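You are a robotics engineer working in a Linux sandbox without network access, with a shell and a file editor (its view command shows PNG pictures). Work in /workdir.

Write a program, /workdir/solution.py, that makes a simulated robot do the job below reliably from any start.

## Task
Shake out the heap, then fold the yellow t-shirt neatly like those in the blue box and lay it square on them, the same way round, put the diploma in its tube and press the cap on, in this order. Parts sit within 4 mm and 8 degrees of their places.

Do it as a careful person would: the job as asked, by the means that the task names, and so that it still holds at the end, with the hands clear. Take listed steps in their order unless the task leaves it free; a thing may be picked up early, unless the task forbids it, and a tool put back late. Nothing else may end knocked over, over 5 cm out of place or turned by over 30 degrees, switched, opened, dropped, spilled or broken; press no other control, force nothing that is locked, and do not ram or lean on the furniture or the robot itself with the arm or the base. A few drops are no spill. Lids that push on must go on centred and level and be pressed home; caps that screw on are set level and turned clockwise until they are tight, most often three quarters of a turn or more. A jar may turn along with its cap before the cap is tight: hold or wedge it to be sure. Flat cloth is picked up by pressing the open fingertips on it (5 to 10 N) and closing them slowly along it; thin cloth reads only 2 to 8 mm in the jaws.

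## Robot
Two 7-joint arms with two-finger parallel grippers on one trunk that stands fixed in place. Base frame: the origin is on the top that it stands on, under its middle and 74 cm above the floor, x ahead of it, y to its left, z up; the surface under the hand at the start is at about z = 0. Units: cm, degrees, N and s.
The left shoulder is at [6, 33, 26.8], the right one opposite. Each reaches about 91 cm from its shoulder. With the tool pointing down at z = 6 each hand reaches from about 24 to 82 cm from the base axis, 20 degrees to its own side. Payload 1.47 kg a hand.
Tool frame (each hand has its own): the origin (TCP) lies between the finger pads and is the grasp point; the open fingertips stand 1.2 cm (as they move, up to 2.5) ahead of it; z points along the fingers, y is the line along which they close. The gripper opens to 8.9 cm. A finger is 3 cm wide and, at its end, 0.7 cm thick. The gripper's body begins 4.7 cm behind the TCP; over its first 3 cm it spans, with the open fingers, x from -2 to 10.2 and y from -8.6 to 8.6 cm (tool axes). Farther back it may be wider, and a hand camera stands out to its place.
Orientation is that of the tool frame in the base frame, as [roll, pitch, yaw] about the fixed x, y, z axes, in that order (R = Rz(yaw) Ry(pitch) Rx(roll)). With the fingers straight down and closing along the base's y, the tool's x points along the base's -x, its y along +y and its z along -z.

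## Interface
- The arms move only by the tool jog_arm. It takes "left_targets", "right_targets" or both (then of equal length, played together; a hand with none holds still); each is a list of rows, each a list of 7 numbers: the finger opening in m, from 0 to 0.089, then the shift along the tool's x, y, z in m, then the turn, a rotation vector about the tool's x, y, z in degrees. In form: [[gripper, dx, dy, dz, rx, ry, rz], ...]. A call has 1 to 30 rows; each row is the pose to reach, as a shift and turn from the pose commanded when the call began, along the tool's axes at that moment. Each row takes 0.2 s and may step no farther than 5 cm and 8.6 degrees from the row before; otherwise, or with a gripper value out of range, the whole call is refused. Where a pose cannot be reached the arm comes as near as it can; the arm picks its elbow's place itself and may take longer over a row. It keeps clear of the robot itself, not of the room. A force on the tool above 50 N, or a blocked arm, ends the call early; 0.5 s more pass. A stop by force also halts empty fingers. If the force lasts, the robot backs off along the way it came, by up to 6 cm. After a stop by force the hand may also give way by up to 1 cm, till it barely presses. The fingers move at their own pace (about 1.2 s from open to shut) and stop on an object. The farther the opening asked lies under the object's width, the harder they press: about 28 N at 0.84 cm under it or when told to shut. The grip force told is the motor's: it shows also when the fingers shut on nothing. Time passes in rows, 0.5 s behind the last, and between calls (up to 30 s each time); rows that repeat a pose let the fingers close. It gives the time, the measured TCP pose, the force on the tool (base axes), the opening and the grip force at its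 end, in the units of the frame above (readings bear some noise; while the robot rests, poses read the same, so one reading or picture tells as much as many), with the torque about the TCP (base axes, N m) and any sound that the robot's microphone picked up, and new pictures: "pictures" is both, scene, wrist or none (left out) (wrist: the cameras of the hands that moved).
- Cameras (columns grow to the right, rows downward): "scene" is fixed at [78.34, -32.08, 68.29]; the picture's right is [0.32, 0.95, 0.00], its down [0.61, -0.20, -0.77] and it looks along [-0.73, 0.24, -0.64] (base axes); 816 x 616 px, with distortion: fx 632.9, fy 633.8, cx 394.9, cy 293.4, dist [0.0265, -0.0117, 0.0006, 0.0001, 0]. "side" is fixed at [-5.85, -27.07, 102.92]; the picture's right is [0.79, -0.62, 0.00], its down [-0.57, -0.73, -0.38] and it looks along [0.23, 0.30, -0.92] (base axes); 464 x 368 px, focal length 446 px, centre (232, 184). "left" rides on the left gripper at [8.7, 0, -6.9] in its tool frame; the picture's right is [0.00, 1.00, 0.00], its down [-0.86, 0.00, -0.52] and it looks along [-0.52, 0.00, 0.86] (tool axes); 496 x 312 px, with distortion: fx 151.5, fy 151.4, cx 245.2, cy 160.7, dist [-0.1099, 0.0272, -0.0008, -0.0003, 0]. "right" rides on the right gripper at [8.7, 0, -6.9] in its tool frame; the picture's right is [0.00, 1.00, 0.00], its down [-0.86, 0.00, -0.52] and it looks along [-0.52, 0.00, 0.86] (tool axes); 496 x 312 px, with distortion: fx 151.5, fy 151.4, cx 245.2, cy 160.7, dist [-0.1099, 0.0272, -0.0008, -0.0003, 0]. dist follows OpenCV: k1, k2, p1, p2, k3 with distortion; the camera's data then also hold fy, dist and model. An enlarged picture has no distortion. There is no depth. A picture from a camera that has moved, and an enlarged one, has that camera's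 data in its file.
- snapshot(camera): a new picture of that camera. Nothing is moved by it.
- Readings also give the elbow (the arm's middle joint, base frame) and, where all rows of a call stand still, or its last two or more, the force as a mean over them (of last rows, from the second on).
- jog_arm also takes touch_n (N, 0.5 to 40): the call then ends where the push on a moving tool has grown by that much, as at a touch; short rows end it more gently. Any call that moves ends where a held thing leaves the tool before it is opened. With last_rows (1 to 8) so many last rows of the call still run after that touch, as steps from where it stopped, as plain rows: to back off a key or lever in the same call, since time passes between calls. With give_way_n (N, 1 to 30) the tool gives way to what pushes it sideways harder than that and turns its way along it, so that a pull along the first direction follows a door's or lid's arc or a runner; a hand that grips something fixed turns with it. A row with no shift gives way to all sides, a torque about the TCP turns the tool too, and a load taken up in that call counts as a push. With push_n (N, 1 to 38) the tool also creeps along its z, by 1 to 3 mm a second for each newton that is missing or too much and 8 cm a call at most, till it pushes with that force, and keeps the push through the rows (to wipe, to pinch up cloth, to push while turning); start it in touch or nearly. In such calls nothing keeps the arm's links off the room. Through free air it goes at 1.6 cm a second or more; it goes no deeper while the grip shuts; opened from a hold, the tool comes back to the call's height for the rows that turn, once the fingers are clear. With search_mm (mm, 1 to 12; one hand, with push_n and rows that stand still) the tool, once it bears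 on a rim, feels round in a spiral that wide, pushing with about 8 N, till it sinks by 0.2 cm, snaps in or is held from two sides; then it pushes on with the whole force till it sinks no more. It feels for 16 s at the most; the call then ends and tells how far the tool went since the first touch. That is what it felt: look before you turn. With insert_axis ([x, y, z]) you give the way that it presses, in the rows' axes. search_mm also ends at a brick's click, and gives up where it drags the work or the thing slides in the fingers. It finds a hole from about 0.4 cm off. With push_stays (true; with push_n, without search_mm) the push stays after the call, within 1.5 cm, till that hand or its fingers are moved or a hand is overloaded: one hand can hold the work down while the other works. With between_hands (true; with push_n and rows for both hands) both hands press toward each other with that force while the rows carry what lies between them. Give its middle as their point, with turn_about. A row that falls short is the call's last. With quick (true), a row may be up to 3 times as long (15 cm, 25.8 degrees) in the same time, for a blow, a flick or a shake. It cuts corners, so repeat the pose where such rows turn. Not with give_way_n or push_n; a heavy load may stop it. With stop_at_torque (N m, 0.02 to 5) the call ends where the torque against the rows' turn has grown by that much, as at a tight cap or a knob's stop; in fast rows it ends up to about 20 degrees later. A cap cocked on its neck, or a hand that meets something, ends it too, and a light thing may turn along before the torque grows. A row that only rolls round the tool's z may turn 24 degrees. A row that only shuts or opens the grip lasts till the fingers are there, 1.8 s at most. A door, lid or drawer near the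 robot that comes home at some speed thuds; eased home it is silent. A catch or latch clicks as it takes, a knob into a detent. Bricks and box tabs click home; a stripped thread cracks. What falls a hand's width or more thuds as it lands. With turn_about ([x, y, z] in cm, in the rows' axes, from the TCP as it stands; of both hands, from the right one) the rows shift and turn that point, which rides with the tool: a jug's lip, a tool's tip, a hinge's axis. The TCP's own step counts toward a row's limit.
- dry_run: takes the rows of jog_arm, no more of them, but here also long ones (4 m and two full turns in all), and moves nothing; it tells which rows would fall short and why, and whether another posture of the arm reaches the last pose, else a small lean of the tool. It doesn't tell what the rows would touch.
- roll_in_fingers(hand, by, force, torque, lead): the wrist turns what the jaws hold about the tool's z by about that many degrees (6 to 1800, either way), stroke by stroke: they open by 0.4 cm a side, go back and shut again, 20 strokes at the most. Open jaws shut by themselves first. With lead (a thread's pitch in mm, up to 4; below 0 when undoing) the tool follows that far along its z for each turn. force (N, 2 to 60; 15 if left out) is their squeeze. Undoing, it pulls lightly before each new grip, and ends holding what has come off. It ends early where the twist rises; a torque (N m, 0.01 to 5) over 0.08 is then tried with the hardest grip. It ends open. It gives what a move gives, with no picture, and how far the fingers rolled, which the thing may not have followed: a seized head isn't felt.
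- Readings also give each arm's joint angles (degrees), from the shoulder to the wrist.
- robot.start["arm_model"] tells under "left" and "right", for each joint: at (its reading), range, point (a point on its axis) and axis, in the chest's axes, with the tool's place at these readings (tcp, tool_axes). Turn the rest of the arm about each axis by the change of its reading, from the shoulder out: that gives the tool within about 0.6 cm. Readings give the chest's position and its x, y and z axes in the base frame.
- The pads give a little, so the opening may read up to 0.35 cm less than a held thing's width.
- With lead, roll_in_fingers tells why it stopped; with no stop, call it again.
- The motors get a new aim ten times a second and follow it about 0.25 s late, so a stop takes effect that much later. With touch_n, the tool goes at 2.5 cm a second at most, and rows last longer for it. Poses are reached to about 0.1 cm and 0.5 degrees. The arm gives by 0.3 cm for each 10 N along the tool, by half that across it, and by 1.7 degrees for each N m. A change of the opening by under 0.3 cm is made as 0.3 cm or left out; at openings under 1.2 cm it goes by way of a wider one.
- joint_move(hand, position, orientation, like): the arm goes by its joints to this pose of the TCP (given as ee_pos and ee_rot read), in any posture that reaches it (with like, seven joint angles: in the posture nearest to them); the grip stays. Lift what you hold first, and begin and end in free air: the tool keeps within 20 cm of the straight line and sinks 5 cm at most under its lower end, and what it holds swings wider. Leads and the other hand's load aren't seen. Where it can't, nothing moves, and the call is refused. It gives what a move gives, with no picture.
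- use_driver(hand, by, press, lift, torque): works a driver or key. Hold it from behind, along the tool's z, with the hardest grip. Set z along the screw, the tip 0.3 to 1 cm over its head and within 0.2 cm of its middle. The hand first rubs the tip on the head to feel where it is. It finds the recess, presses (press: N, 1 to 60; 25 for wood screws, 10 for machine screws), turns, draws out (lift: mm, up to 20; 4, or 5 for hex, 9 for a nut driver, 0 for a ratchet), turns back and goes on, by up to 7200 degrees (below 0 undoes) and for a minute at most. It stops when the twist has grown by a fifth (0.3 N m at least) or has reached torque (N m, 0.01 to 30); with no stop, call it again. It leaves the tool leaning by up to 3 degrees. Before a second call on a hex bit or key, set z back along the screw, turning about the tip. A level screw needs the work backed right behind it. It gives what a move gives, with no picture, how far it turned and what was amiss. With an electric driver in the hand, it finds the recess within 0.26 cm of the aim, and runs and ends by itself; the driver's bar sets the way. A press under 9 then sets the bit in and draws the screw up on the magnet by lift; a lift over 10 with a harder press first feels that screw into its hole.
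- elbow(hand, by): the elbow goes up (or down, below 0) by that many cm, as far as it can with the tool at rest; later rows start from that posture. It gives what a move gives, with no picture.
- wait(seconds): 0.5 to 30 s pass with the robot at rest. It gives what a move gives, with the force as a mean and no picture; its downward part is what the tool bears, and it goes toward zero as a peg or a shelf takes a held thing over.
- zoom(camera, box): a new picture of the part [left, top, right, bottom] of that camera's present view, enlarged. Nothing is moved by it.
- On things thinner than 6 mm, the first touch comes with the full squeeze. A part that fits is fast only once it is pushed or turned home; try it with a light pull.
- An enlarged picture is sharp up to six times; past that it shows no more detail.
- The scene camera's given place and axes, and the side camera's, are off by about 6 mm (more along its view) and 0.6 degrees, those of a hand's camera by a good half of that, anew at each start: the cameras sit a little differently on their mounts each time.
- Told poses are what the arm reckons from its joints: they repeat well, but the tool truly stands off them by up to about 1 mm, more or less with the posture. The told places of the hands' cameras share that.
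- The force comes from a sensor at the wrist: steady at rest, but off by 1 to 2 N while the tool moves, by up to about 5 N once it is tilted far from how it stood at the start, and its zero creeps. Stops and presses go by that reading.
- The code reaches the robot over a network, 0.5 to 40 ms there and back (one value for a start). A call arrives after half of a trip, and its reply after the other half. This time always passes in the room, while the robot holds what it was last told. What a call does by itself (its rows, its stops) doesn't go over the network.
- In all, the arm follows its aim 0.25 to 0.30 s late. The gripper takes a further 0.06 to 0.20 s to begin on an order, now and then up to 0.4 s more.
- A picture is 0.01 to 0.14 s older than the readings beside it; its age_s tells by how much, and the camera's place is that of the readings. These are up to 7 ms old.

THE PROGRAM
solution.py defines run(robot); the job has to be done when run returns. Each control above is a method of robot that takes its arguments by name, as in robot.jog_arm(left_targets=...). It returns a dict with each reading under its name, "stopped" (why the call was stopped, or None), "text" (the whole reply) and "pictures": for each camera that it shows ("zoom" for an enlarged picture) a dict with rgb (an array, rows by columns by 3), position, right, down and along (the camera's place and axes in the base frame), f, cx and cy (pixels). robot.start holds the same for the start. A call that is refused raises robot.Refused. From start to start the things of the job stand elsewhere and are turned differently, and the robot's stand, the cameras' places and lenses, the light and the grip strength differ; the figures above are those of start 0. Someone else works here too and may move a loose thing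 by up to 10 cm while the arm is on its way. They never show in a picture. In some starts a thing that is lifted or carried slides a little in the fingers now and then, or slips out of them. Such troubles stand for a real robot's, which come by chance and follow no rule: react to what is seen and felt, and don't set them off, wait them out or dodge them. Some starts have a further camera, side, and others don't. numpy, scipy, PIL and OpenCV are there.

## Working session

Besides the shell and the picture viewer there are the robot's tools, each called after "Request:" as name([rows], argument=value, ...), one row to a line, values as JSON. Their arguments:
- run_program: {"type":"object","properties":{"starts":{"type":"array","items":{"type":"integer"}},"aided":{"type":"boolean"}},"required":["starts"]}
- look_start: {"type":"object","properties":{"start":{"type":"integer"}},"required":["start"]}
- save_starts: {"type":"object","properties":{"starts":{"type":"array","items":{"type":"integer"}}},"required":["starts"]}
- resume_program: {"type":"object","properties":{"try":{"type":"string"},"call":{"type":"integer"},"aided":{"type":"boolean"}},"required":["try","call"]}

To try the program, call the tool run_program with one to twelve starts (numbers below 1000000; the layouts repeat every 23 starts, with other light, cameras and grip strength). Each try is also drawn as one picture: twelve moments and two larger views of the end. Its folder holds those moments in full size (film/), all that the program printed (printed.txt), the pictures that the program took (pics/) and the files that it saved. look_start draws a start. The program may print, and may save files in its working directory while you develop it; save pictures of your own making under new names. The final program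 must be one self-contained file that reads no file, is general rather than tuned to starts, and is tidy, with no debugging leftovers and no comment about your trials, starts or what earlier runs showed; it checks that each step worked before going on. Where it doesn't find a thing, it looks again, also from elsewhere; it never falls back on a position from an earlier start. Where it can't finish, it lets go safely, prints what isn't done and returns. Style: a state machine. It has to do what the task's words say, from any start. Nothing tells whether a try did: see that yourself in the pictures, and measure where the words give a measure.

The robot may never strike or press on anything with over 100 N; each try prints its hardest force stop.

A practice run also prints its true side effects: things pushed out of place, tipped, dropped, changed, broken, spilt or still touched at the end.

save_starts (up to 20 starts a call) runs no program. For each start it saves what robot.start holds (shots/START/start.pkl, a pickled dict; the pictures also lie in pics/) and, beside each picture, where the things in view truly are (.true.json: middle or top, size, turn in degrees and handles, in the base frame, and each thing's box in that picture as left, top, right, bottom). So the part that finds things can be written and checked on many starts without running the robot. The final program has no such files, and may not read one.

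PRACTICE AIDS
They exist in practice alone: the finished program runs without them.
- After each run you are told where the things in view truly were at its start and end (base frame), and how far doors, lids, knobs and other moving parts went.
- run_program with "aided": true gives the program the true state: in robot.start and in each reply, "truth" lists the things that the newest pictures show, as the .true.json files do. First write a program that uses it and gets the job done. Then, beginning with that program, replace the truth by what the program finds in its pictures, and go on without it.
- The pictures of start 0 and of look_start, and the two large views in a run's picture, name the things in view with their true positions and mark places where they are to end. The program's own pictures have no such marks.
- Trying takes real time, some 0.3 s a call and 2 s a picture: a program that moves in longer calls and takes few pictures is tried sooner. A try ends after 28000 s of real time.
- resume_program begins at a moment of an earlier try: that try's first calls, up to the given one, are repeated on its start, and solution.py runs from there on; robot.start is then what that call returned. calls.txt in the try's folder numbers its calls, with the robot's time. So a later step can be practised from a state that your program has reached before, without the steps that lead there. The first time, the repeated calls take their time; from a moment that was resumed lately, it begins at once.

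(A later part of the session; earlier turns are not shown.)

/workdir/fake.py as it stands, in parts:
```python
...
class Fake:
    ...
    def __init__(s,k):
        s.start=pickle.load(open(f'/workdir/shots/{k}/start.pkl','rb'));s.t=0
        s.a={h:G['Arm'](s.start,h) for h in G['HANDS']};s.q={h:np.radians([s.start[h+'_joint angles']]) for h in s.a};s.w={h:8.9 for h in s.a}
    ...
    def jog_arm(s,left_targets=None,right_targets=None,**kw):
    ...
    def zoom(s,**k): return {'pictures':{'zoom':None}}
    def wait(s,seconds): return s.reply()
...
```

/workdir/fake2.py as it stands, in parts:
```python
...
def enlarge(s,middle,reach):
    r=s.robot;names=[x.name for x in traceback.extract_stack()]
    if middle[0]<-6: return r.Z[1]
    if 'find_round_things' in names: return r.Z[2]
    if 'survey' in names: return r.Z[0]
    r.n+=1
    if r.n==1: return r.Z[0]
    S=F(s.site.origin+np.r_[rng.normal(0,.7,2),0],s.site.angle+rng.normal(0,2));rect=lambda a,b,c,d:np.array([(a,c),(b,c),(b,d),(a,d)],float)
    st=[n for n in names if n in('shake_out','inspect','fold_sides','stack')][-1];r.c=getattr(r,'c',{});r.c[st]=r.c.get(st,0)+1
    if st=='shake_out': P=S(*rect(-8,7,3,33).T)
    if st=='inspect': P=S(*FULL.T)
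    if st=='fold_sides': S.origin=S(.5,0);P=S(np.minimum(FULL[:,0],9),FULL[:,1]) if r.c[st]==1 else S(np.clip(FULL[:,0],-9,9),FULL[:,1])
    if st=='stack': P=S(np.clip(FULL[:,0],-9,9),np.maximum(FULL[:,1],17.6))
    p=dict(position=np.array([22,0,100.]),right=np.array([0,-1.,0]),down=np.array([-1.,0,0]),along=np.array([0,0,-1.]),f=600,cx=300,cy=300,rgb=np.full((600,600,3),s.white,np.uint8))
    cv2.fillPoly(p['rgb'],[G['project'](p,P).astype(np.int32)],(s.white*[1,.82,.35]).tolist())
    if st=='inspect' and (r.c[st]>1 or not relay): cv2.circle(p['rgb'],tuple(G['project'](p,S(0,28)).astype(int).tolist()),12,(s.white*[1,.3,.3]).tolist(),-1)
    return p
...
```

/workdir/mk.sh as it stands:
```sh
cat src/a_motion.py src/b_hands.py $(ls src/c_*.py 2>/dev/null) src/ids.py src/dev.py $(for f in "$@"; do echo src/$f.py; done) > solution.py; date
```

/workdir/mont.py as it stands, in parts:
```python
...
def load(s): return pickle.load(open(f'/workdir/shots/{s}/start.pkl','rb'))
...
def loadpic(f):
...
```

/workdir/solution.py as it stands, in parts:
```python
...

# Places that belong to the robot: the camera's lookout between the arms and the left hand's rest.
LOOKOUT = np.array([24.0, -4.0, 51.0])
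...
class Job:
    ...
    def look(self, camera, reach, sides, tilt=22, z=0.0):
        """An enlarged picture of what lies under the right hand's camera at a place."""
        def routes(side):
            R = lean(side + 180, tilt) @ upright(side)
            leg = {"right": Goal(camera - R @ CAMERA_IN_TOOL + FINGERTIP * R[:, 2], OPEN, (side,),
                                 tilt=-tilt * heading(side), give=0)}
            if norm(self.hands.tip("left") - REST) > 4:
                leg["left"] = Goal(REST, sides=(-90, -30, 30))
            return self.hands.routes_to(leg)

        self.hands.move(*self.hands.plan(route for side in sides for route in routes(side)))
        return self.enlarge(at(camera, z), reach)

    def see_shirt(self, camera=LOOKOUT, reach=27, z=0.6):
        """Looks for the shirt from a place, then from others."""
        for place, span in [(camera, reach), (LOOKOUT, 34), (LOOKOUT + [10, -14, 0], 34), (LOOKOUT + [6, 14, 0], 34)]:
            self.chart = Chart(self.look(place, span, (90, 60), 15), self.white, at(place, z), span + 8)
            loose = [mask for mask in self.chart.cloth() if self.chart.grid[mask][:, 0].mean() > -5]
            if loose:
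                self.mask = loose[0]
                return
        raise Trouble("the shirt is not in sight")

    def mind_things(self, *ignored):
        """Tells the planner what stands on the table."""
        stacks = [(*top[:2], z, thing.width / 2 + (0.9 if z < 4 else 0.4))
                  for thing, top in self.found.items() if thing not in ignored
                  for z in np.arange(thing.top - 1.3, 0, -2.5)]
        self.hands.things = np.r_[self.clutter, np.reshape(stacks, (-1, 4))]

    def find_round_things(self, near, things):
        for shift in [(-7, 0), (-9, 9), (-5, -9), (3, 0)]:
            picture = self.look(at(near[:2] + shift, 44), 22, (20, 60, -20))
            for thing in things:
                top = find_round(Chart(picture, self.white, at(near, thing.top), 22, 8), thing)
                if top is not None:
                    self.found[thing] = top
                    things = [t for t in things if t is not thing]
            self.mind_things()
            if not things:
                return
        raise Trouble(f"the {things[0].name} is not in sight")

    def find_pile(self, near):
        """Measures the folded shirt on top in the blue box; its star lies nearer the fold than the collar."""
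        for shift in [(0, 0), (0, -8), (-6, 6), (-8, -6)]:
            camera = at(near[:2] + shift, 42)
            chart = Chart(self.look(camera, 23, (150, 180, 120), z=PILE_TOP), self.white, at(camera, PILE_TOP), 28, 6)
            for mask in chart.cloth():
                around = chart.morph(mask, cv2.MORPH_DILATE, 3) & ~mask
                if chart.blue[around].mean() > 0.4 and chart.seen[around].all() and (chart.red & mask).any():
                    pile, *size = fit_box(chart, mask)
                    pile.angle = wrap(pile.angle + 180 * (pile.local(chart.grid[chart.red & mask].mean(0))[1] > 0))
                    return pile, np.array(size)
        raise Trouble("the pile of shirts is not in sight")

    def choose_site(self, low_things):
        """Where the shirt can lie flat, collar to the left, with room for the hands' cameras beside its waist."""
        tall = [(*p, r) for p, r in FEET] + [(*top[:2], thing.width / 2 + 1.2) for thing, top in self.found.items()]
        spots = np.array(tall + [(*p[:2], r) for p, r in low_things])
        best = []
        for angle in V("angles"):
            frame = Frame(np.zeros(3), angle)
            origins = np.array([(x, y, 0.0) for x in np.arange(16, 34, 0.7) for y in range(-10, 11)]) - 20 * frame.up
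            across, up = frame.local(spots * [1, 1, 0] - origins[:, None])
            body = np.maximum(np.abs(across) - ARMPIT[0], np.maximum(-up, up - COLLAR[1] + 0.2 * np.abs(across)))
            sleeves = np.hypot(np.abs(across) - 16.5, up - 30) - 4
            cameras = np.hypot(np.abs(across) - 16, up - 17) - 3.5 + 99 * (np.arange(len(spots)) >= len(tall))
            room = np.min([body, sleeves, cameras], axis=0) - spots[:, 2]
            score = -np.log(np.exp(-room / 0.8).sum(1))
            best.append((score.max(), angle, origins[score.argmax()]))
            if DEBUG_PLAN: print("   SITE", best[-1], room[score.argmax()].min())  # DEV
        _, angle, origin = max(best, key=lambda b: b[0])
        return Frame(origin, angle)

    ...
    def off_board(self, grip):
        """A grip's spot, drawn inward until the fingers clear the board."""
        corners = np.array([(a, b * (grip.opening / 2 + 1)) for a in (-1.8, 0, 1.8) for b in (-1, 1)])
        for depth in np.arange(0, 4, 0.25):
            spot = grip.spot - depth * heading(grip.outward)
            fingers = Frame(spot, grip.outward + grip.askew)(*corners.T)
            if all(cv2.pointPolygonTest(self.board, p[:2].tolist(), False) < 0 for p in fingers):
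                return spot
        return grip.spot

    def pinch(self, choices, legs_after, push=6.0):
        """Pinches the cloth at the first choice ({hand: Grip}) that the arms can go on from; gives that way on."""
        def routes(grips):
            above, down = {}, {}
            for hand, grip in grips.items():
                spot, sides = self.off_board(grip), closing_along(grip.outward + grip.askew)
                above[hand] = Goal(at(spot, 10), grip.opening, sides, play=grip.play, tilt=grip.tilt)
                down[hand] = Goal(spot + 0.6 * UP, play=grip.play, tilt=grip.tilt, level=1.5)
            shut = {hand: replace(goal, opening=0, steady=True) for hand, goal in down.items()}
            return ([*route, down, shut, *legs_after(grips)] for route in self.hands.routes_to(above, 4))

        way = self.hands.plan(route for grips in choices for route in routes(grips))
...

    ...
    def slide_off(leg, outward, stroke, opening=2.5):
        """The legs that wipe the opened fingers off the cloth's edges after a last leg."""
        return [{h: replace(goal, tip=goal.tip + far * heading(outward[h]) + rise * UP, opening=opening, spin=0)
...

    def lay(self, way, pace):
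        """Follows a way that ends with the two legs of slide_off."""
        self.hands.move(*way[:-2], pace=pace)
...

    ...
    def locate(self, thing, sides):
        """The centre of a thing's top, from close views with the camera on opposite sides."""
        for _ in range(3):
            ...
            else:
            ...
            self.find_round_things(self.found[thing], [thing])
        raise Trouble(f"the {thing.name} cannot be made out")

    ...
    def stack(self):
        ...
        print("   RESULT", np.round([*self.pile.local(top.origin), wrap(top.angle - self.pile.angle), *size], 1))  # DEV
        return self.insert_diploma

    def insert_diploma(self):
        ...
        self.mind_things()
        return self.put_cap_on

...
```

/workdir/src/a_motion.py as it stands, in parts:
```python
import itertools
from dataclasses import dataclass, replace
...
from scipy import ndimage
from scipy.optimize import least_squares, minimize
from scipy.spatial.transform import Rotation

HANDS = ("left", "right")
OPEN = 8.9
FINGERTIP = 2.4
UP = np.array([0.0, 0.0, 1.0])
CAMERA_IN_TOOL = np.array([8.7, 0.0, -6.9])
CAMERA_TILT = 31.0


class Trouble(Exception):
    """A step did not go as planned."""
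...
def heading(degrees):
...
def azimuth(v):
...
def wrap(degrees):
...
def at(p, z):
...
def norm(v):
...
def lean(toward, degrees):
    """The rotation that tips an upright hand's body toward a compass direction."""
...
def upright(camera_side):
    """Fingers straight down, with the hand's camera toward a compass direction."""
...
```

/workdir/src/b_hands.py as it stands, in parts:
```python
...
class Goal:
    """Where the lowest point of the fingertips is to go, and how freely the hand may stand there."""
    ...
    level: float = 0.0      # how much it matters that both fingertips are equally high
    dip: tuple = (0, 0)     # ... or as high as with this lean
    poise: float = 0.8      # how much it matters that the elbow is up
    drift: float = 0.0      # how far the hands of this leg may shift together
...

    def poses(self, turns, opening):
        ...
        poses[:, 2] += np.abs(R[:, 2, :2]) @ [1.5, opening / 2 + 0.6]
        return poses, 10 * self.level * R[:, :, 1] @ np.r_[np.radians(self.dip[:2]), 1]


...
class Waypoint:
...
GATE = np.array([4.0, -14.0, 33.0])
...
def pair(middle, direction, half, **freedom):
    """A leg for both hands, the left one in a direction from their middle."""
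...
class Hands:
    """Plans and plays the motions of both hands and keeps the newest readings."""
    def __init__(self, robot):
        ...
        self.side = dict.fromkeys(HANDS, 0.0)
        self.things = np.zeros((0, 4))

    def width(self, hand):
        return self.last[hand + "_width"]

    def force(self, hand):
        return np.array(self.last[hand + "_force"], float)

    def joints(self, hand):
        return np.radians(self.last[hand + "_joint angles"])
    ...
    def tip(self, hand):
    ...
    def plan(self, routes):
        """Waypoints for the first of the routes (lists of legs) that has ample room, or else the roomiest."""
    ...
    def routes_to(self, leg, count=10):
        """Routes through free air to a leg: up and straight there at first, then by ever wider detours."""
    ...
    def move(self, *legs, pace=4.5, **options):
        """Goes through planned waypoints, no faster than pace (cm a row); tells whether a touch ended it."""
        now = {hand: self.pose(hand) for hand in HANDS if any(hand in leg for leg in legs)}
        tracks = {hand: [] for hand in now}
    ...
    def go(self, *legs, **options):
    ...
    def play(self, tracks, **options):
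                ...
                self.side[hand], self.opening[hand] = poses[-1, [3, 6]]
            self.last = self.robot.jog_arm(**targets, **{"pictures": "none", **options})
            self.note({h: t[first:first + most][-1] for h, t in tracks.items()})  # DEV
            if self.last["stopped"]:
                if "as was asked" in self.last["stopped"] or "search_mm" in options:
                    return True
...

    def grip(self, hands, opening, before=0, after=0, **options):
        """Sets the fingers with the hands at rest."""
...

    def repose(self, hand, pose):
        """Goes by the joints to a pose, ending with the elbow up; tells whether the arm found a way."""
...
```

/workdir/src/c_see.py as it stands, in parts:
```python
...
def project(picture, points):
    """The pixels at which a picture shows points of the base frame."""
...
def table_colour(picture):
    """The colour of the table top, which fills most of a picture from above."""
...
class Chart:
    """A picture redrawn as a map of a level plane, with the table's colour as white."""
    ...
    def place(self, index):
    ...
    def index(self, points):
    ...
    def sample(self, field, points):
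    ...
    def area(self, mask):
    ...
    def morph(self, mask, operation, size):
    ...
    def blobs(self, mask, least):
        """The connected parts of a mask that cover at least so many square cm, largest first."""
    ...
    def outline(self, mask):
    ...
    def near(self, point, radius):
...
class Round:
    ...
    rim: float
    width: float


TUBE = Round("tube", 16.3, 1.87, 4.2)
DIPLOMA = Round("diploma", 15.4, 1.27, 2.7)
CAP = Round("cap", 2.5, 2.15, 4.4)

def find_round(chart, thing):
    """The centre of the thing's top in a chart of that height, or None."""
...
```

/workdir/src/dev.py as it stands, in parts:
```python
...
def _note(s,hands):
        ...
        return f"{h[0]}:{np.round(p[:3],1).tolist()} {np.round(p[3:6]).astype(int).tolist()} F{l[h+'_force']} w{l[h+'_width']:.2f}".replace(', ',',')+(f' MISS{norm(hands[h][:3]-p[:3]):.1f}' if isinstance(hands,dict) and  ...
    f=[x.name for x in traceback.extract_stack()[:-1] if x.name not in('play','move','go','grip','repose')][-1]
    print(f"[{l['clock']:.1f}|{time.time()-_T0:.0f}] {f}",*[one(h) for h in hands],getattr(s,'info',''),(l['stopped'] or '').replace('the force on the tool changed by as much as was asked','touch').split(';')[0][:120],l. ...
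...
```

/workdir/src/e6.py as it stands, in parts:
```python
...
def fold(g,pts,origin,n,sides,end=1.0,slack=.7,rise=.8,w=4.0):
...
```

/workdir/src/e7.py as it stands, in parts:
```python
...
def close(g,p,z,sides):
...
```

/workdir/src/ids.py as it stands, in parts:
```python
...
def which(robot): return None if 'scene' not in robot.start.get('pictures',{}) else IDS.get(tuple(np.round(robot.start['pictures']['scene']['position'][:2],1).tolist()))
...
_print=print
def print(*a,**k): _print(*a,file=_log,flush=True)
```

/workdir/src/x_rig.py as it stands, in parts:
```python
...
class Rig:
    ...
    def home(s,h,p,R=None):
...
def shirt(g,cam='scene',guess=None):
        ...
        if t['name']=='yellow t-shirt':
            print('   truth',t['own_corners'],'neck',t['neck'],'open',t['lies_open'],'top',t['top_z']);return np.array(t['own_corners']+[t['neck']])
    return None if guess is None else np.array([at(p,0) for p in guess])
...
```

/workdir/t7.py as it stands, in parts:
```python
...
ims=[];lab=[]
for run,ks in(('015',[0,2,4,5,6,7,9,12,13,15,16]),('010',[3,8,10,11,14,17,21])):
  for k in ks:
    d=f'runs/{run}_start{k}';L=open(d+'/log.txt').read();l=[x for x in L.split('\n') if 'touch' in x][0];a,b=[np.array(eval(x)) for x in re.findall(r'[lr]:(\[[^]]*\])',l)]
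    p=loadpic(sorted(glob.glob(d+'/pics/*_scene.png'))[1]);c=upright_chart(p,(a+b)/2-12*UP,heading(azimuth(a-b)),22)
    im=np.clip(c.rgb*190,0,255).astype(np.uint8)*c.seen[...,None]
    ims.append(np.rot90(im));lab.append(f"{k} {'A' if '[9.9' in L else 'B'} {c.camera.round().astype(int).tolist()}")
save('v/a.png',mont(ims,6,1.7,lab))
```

View /workdir/v/a.png

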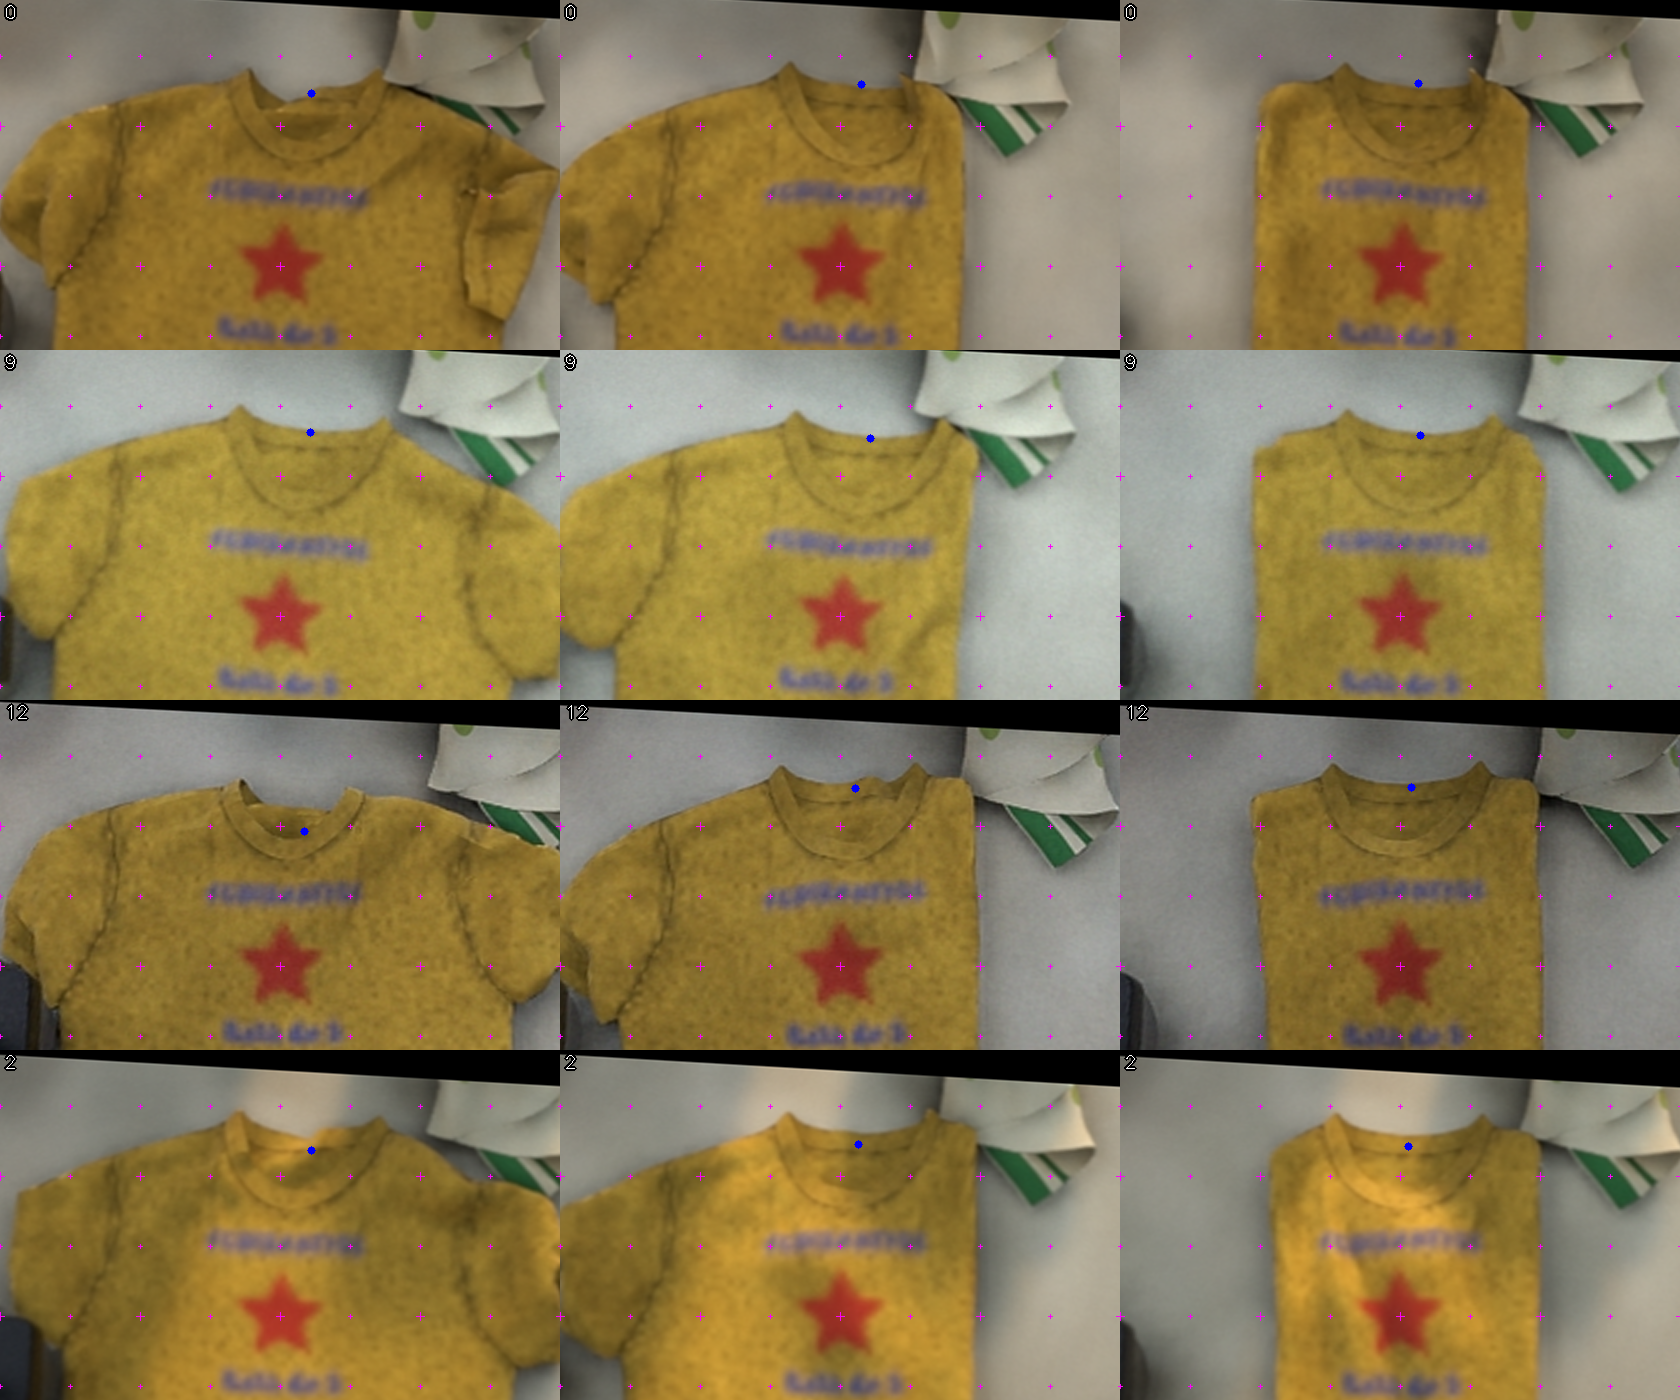

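```bash
cd /workdir && rm v/a.png; sed -i "s/if 'touch' in x\]/if 'touch' in x and ' l:' in x and ' r:' in x]/" t7.py && python t7.py
```

```text
Traceback (most recent call last):
  File "/workdir/t7.py", line 12, in <module>
    d=f'runs/{run}_start{k}';L=open(d+'/log.txt').read();l=[x for x in L.split('\n') if 'touch' in x and ' l:' in x and ' r:' in x][0];a,b=[np.array(eval(x)) for x in re.findall(r'[lr]:(\[[^]]*\])',l)]
                                                           ~~~~~~~~~~~~~~~~~~~~~~~~~~~~~~~~~~~~~~~~~~~~~~~~~~~~~~~~~~~~~~~~~~~~~~~~^^^
IndexError: list index out of range
```

View /workdir/v/a.png

```text
The path /workdir/v/a.png does not exist. Please provide a valid path.
```

```bash
cd /workdir && grep -v truth runs/010_start3/log.txt | sed -n 6,22p | sed 's/F\[[^]]*\]//g' | cut -c1-130; sed -n 20,32p runs/010_start3/calls.txt | tr '\n' ';'; ls runs/010_start3/film
```

```text
   T {'name': 'gold tube cap', 'centre': [41.0, -26.9, 1.6], 'size': [4.4, 4.4, 1.9], 'yaw': 0.0, 'tilt': 0, 'foot_top_z': [0.6, 2
   T {'name': 'folded yellow t-shirt', 'centre': [-23.2, -17.9, 3.5], 'size': [18.9, 22.9, 2.1], 'yaw': -8.0, 'tilt': 0, 'foot_top
   T {'name': 'folded yellow t-shirt', 'centre': [-22.5, -17.2, 1.4], 'size': [18.9, 22.9, 2.1], 'yaw': -10.0, 'tilt': 0, 'foot_to
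   T {'name': 'blue shirt box', 'centre': [-23.3, -17.5, 1.8], 'size': [24.5, 28.5, 3.5], 'yaw': -9.0, 'tilt': 0, 'foot_top_z': [0
   T {'name': 'blue diploma tube', 'centre': [41.0, -9.9, 8.5], 'size': [4.2, 4.2, 15.7], 'yaw': 0.0, 'tilt': 0, 'foot_top_z': [0.
[19.6|25] view r:[29.8,-18.6,32.6] [20,-20,-7]  w8.88 [1.0, 28.8, 99.0, 3.0]  
   T {'name': 'rolled diploma', 'centre': [41.0, -18.4, 8.0], 'size': [2.7, 2.7, 14.8], 'yaw': 0.0, 'tilt': 0, 'foot_top_z': [0.6,
   T {'name': 'gold tube cap', 'centre': [41.0, -26.9, 1.6], 'size': [4.4, 4.4, 1.9], 'yaw': 0.0, 'tilt': 0, 'foot_top_z': [0.6, 2
   T {'name': 'blue diploma tube', 'centre': [41.0, -9.9, 8.5], 'size': [4.2, 4.2, 15.7], 'yaw': 0.0, 'tilt': 0, 'foot_top_z': [0.
[23.2|31] close r:[41.0,-9.8,21.3] [120,0,0]  w8.88 [0.8, 14.6, 99.0, 3.3]  
[27.8|36] close r:[41.0,-9.8,21.3] [-44,0,0]  w8.88 [1.9, 12.9, 99.0, 3.3]  
[28.8|38] close r:[41.0,-9.9,21.4] [-60,0,0]  w8.88   
[29.7|40] close r:[41.0,-18.5,20.3] [-60,0,0]  w8.88 [0.0, 19.2, 99.0, 3.3]  
[34.3|44] close r:[40.9,-18.4,20.4] [104,0,0]  w8.88 [1.9, 21.5, 99.0, 3.3]  
[35.3|46] close r:[41.1,-18.3,20.4] [120,0,0]  w8.88   
[39.9|51] run r:[41.0,-18.4,20.1] [-42,0,0]  w4.48 [2.6, 21.4, 99.0, 3.3]  
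[42.1|54] run r:[41.0,-18.5,13.2] [-90,0,0]  w4.48   
20 35.3 s jog_arm;21 35.3 s zoom;22 39.9 s jog_arm;23 42.1 s jog_arm;24 43.6 s jog_arm;25 45.2 s jog_arm;26 47.4 s jog_arm;27 47.4 s zoom;28 49.8 s jog_arm;29 51.3 s jog_arm;30 52.5 s jog_arm;31 53.5 s jog_arm;32 54.9 s jog_arm;00_0s.png
01_15s.png
02_20s.png
03_34s.png
04_40s.png
05_47s.png
06_52s.png
07_62s.png
08_66s.png
09_88s.png
10_94s.png
11_97s.png
```

```bash
cd /workdir && python - <<'F'
s=open('t7.py').read()
s=s.replace(",('010',[3,8,10,11,14,17,21])",",")
s=s.replace("    ims.append(np.rot90","""    cloth=c.morph(c.morph(c.yellow|c.red,cv2.MORPH_CLOSE,3.5),cv2.MORPH_ERODE,1.0)
    blueness=c.rgb[...,2]/(c.rgb[...,0]+.01);x,y=c.grid[...,0],c.grid[...,1]
    ink=cloth&(blueness>np.median(blueness[cloth])+.3)&(y>3)&(y<12)&(abs(x)<12)
    im[ink]=(0,255,255);rows=c.blobs(c.morph(ink,cv2.MORPH_DILATE,1.5),4)
    print(k,'A' if '[9.9' in L else 'B',[round(np.ptp(x[r&ink]),1) for r in rows],np.percentile(blueness[ink],[10,50,90]).round(2),np.median(blueness[cloth]).round(2))
    ims.append(np.rot90""")
open('t7.py','w').write(s)
F
python t7.py
```

```text
0 A [np.float64(12.5)] [0.67 0.81 0.98] 0.34
2 B [np.float64(8.8)] [0.61 0.74 0.91] 0.28
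4 A [np.float64(12.0)] [0.68 0.82 0.98] 0.34
5 A [np.float64(11.8)] [0.65 0.83 1.04] 0.31
6 A [np.float64(8.5)] [0.68 0.92 1.17] 0.34
7 A [np.float64(12.0)] [0.67 0.82 0.98] 0.34
9 B [np.float64(9.0)] [0.7  0.91 1.2 ] 0.34
12 B [np.float64(9.0), np.float64(0.5)] [0.69 0.93 1.19] 0.35
13 B [np.float64(9.0)] [0.67 0.9  1.11] 0.32
15 A [np.float64(13.0), np.float64(1.8)] [0.7  0.86 1.07] 0.33
16 B [np.float64(8.8)] [0.71 0.92 1.11] 0.36
```

View /workdir/v/a.png

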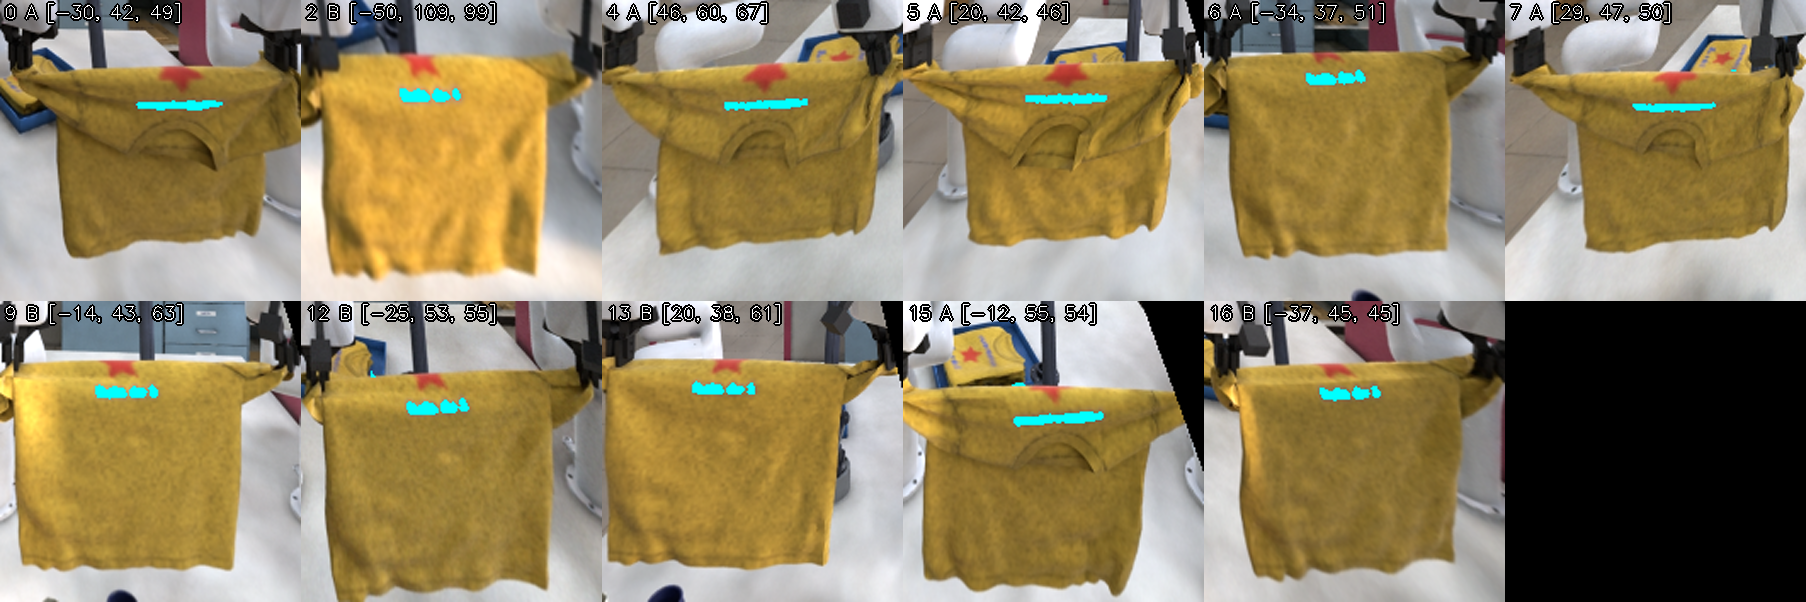

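```bash
cd /workdir && cp src/d_job.py src/old_job4.py && cp src/c_shirt.py src/old_shirt.py && cat > src/c_shirt.py <<'F'


# ---------------------------------------------------------------- the shirt

# The shirt lying flat: half its width, its length, and how far its star lies below the collar's tips.
HALF_WIDTH, LENGTH, STAR_DROP = 15.9, 42.3, 14.4
# Its top edge: distances from the middle, and how far the edge lies below the collar's tips there.
NECKLINE = ([0, 3.3, 5.1, 6.3, 11], [1.3, 1.0, 0, 1.0, 2.9])


@dataclass
class Frame:
    """A place on the table with a direction: up points from a shirt's hem to its collar."""
    origin: np.ndarray
    angle: float

    @property
    def up(self):
        return heading(self.angle)

    @property
    def across(self):
        return heading(self.angle - 90)

    def __call__(self, across, up, z=0.0):
        return at(self.origin, z) + np.multiply.outer(across, self.across) + np.multiply.outer(up, self.up)

    def local(self, points):
        return (points - self.origin) @ self.across, (points - self.origin) @ self.up

    def turned(self, degrees):
        return Frame(self.origin, wrap(self.angle + degrees))


@dataclass
class Grip:
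    """A spot for the fingertips, and the compass direction along which they close."""
    spot: np.ndarray
    outward: float
    opening: float = 4.0
    tilt: tuple = (0, 0)
    askew: float = 0.0
    play: float = 15.0


class Garment:
    """The silhouette of a shirt in a chart."""

    def __init__(self, chart, mask):
        self.chart, self.mask = chart, mask
        self.cells, self.edge = chart.grid[mask], chart.outline(mask)
        stars = chart.blobs(chart.red & mask, 3)
        self.star = chart.grid[stars[0]].mean(0) if stars else None

    def reach(self, frame, across):
        """How far it reaches up a frame, within a finger's width of a line."""
        a, up = frame.local(self.edge)
        return np.median([up[np.abs(a - across - off) < 0.2].max(initial=-99) for off in (-1, 0, 1)])

    def sides(self, frame, up):
        """How far it reaches to the right and to the left of a frame's line."""
        return np.array([self.reach(frame.turned(-90 * s), -s * up) for s in (1, -1)])

    def collar(self, angle):
        """The middle between the collar's tips, where the top edge is most like the neckline."""
        frame, spots = Frame(self.star, angle), np.arange(-6.5, 6.6, 0.25)
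        across, up = frame.local(self.edge)
        fits = []
        for middle in np.arange(-4, 4.1, 0.25):
            top = np.where(np.abs(across - middle - spots[:, None]) < 0.2, up, 0).max(1) + np.interp(np.abs(spots), *NECKLINE)
            line = np.polyfit(spots, top, 1)
            fits.append((np.std(top - np.polyval(line, spots)) + 0.015 * middle ** 2, middle, line[1]))
        return frame(*min(fits)[1:])

    def spine(self, angle):
        """For a shirt lying at full length, print up: its middle line from the collar, and its length."""
        if self.star is None:
            return None, 0
        rough = Frame(self.collar(angle), angle)
        length = self.reach(rough.turned(180), 0)
        right, left = self.sides(rough, 6 - length)
        middle = HALF_WIDTH - left if 22 < right + left < 27.5 else (right - left) / 2
        spine = Frame(rough.origin, azimuth(rough.origin - rough(middle, 6 - length)))
        aside, up = spine.local(self.star)
        if abs(length - LENGTH + 0.5) > 3.5 or abs(aside) > 2.2 or abs(up + STAR_DROP) > 3 or abs(wrap(spine.angle - angle)) > 15:
            return None, 0
        return spine, length

    def box(self, angle):
        """The middle and direction (the one nearest to angle) of a folded shirt, and its width and length."""
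        step = (np.roll(self.edge, 4 * self.chart.scale, axis=0) - self.edge)[:, :2] @ [1, 1j]
        square = np.degrees(np.angle((step ** 4).sum())) / 4
        for _ in range(3):
            off = (np.degrees(np.angle(step)) - square + 45) % 90 - 45
            square += np.average(off, weights=np.exp(-(off / 12) ** 2))
        frame = Frame(np.zeros(3), angle + (square - angle + 45) % 90 - 45)
        across, up = frame.local(self.cells)
        sides, ends = np.percentile(across, [5, 95]), np.percentile(up, [0.3, 99.7])
        return Frame(frame(sides.mean(), ends.mean()), frame.angle), np.array([np.ptp(sides) / 0.9, np.ptp(ends) + 0.4])

    def end(self, toward):
        """The side facing a direction: a frame on it pointing outward, half its width, and how unlike the hem it is."""
        left, right = (self.edge[(self.edge @ heading(toward + s * 35)).argmax()] for s in (1, -1))
        frame, half = Frame(at(left + right, 0) / 2, azimuth(left - right) - 90), norm(left - right) / 2
        bow = [self.reach(frame, across) for across in (-9, -3, 3, 9)]
        flanks = np.ravel([self.sides(frame, -depth) for depth in (3, 5, 7)]) - HALF_WIDTH + 0.5
        return frame, half, np.minimum(np.abs(np.r_[bow, flanks]), 4).mean()

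    def end_grips(self, toward):
        """Grips just inside the two corners of the side facing a direction."""
        frame, half, _ = self.end(toward)
        return [Grip(frame(across, self.reach(frame, across) - 1.1), frame.angle, 3.4) for across in (1.8 - half, half - 1.8)]

    def far_grips(self):
        """Pairs of grips at the pointed ends of a crumpled shirt, the farthest apart first."""
        chart, edge = self.chart, self.edge
        blunt = chart.sample(cv2.GaussianBlur(self.mask.astype(np.float32), (0, 0), 1.8 * chart.scale), edge)
        grips = {}
        for i in np.flatnonzero(blunt == ndimage.minimum_filter1d(blunt, 4 * chart.scale, mode="wrap")):
            outward = azimuth(edge[i] - chart.grid[self.mask & chart.near(edge[i], 3.5)].mean(0))
            grips[i] = Grip(at(edge[i] - 2.2 * heading(outward), 0), outward)
        pairs = sorted(itertools.combinations(grips, 2), key=lambda p: 20 * blunt[list(p)].sum() - norm(edge[p[0]] - edge[p[1]]))
        return [[grips[a], grips[b]] for a, b in pairs]


def hanging_chart(picture, left, right):
    """A chart of the upright plane through two fingertips (x along them, y up), and the cloth that hangs in it."""
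    along = heading(azimuth(left - right))
    axes = np.array([along, UP, np.cross(along, UP)])
    view = {**picture, **{name: axes @ picture[name] for name in ("right", "down", "along")},
            "position": axes @ (picture["position"] - (left + right) / 2)}
    chart = Chart(view, table_colour(picture), np.array([0, -18.0, 0]), 24, 4)
    return chart, chart.morph(chart.morph(chart.yellow, cv2.MORPH_CLOSE, 3.5), cv2.MORPH_ERODE, 1.0)


def lettering_width(chart, cloth):
    """The width of the line of print near the top of a hanging shirt, or 0."""
    x, y = chart.grid[..., 0], chart.grid[..., 1]
    cloth = cloth & (np.abs(x) < 13) & (np.abs(y + 5) < 5)
    if not cloth.any():
        return 0
    blueness = chart.rgb[..., 2] / (chart.rgb[..., 0] + 0.01)
    ink = cloth & (blueness > np.median(blueness[cloth]) + 0.3)
    lines = chart.blobs(chart.morph(ink, cv2.MORPH_DILATE, 1.5), 8)
    return np.ptp(x[lines[0] & ink]) if lines else 0
F
cat > src/d_job.py <<'F'


# ---------------------------------------------------------------- the job

# Places that belong to the robot: the camera's lookout between the arms and the left hand's rest.
LOOKOUT = np.array([24.0, -4.0, 51.0])
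REST = np.array([44.0, 22.0, 28.0])
FEET = [((0, 0), 5.0), ((3.5, 0), 3.2), ((6, 33), 9.5), ((6, -33), 9.5)]
BOARD_TOP, PILE_TOP = 0.6, 4.6
# The shirt is pinched this far from its middle line to fold a side, and this far below its collar to halve it.
SIDE_FOLD, WAIST_FOLD = 8.4, 22.0


class Job:
    """The states of the job, each of which returns the next, and the skills that they share."""

    def __init__(self, robot):
        self.robot = robot
        self.hands = Hands(robot)
        self.undone = ["shirt", "diploma", "cap"]
        self.visits = collections.Counter()
        self.found = {}
        self.clutter = np.zeros((0, 4))
        self.white = self.board = self.site = self.pile = self.pile_size = None
        self.shirt = self.spine = self.hem_toward = None
        self.turned_over = False

    # ------------------------------------------------------------ looking

    def snapshot(self, camera):
        return self.robot.snapshot(camera=camera)["pictures"][camera]

    def enlarge(self, middle, reach):
        picture = self.snapshot("right")
        size = np.array(picture["rgb"].shape[1::-1])
        pixels = project(picture, np.array([middle + reach * heading(a) for a in range(0, 360, 20)]))
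        half = size * min(1.0, (np.ptp(pixels, axis=0) / size).max()) / 2
        centre = np.clip((pixels.min(0) + pixels.max(0)) / 2, half, size - half)
        box = np.r_[centre - half, centre + half].astype(int).tolist()
        return self.robot.zoom(camera="right", box=box)["pictures"]["zoom"]

    def look(self, camera, reach, sides, tilt=22, z=0.0):
        """An enlarged picture of what lies under the right hand's camera at a place."""
        def routes(side):
            R = lean(side + 180, tilt) @ upright(side)
            leg = {"right": Goal(camera - R @ CAMERA_IN_TOOL + FINGERTIP * R[:, 2], OPEN, (side,),
                                 tilt=-tilt * heading(side), give=0)}
            if norm(self.hands.tip("left") - REST) > 4:
                leg["left"] = Goal(REST, sides=(-90, -30, 30))
            return self.hands.routes_to(leg)

        self.hands.move(*self.hands.plan(route for side in sides for route in routes(side)))
        return self.enlarge(at(camera, z), reach)

    def see_shirt(self):
        for shift, reach in [((0, 0), 27), ((0, 0), 36), ((10, -14), 36), ((6, 14), 36)]:
            camera = LOOKOUT + [*shift, 0]
            chart = Chart(self.look(camera, reach, (90, 60), 15), self.white, at(camera, 0.6), reach + 8)
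            for mask in chart.cloth():
                if chart.grid[mask][:, 0].mean() > -5 and chart.seen[chart.morph(mask, cv2.MORPH_DILATE, 1)].all():
                    return Garment(chart, mask)
        raise Trouble("the shirt is not in sight")

    def see_pile(self, near, z):
        """The shirt on top in the blue box."""
        for shift in [(0, 0), (0, -8), (-6, 6), (-8, -6)]:
            camera = at(near[:2] + shift, 42)
            chart = Chart(self.look(camera, 23, (150, 180, 120), z=z), self.white, at(camera, z), 28, 6)
            for mask in chart.cloth():
                around, top = chart.morph(mask, cv2.MORPH_DILATE, 3) & ~mask, Garment(chart, mask)
                if chart.blue[around].mean() > 0.3 and chart.seen[around].all() and top.star is not None:
                    return top
        raise Trouble("the pile of shirts is not in sight")

    def find_round_things(self, near, things):
        for shift in [(-7, 0), (-9, 9), (-5, -9), (3, 0)]:
            picture = self.look(at(near[:2] + shift, 44), 22, (20, 60, -20))
            for thing in things:
                top = find_round(Chart(picture, self.white, at(near, thing.top), 22, 8), thing)
                if top is not None:
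                    self.found[thing] = top
                    things = [t for t in things if t is not thing]
            self.mind_things()
            if not things:
                return
        raise Trouble(f"the {things[0].name} is not in sight")

    def locate(self, thing):
        """The centre of a thing's top, from close views with the camera on opposite sides."""
        for _ in range(3):
            above, now = at(self.found[thing], max(thing.top + 5, 10)), self.hands.pose("right")[3]
            sides = sorted(range(-150, 180, 45), key=lambda side: abs(wrap(side - now)))
            way = self.hands.plan([*route, {"right": Goal(above + rise * UP, OPEN, (side + 180,), give=0)}]
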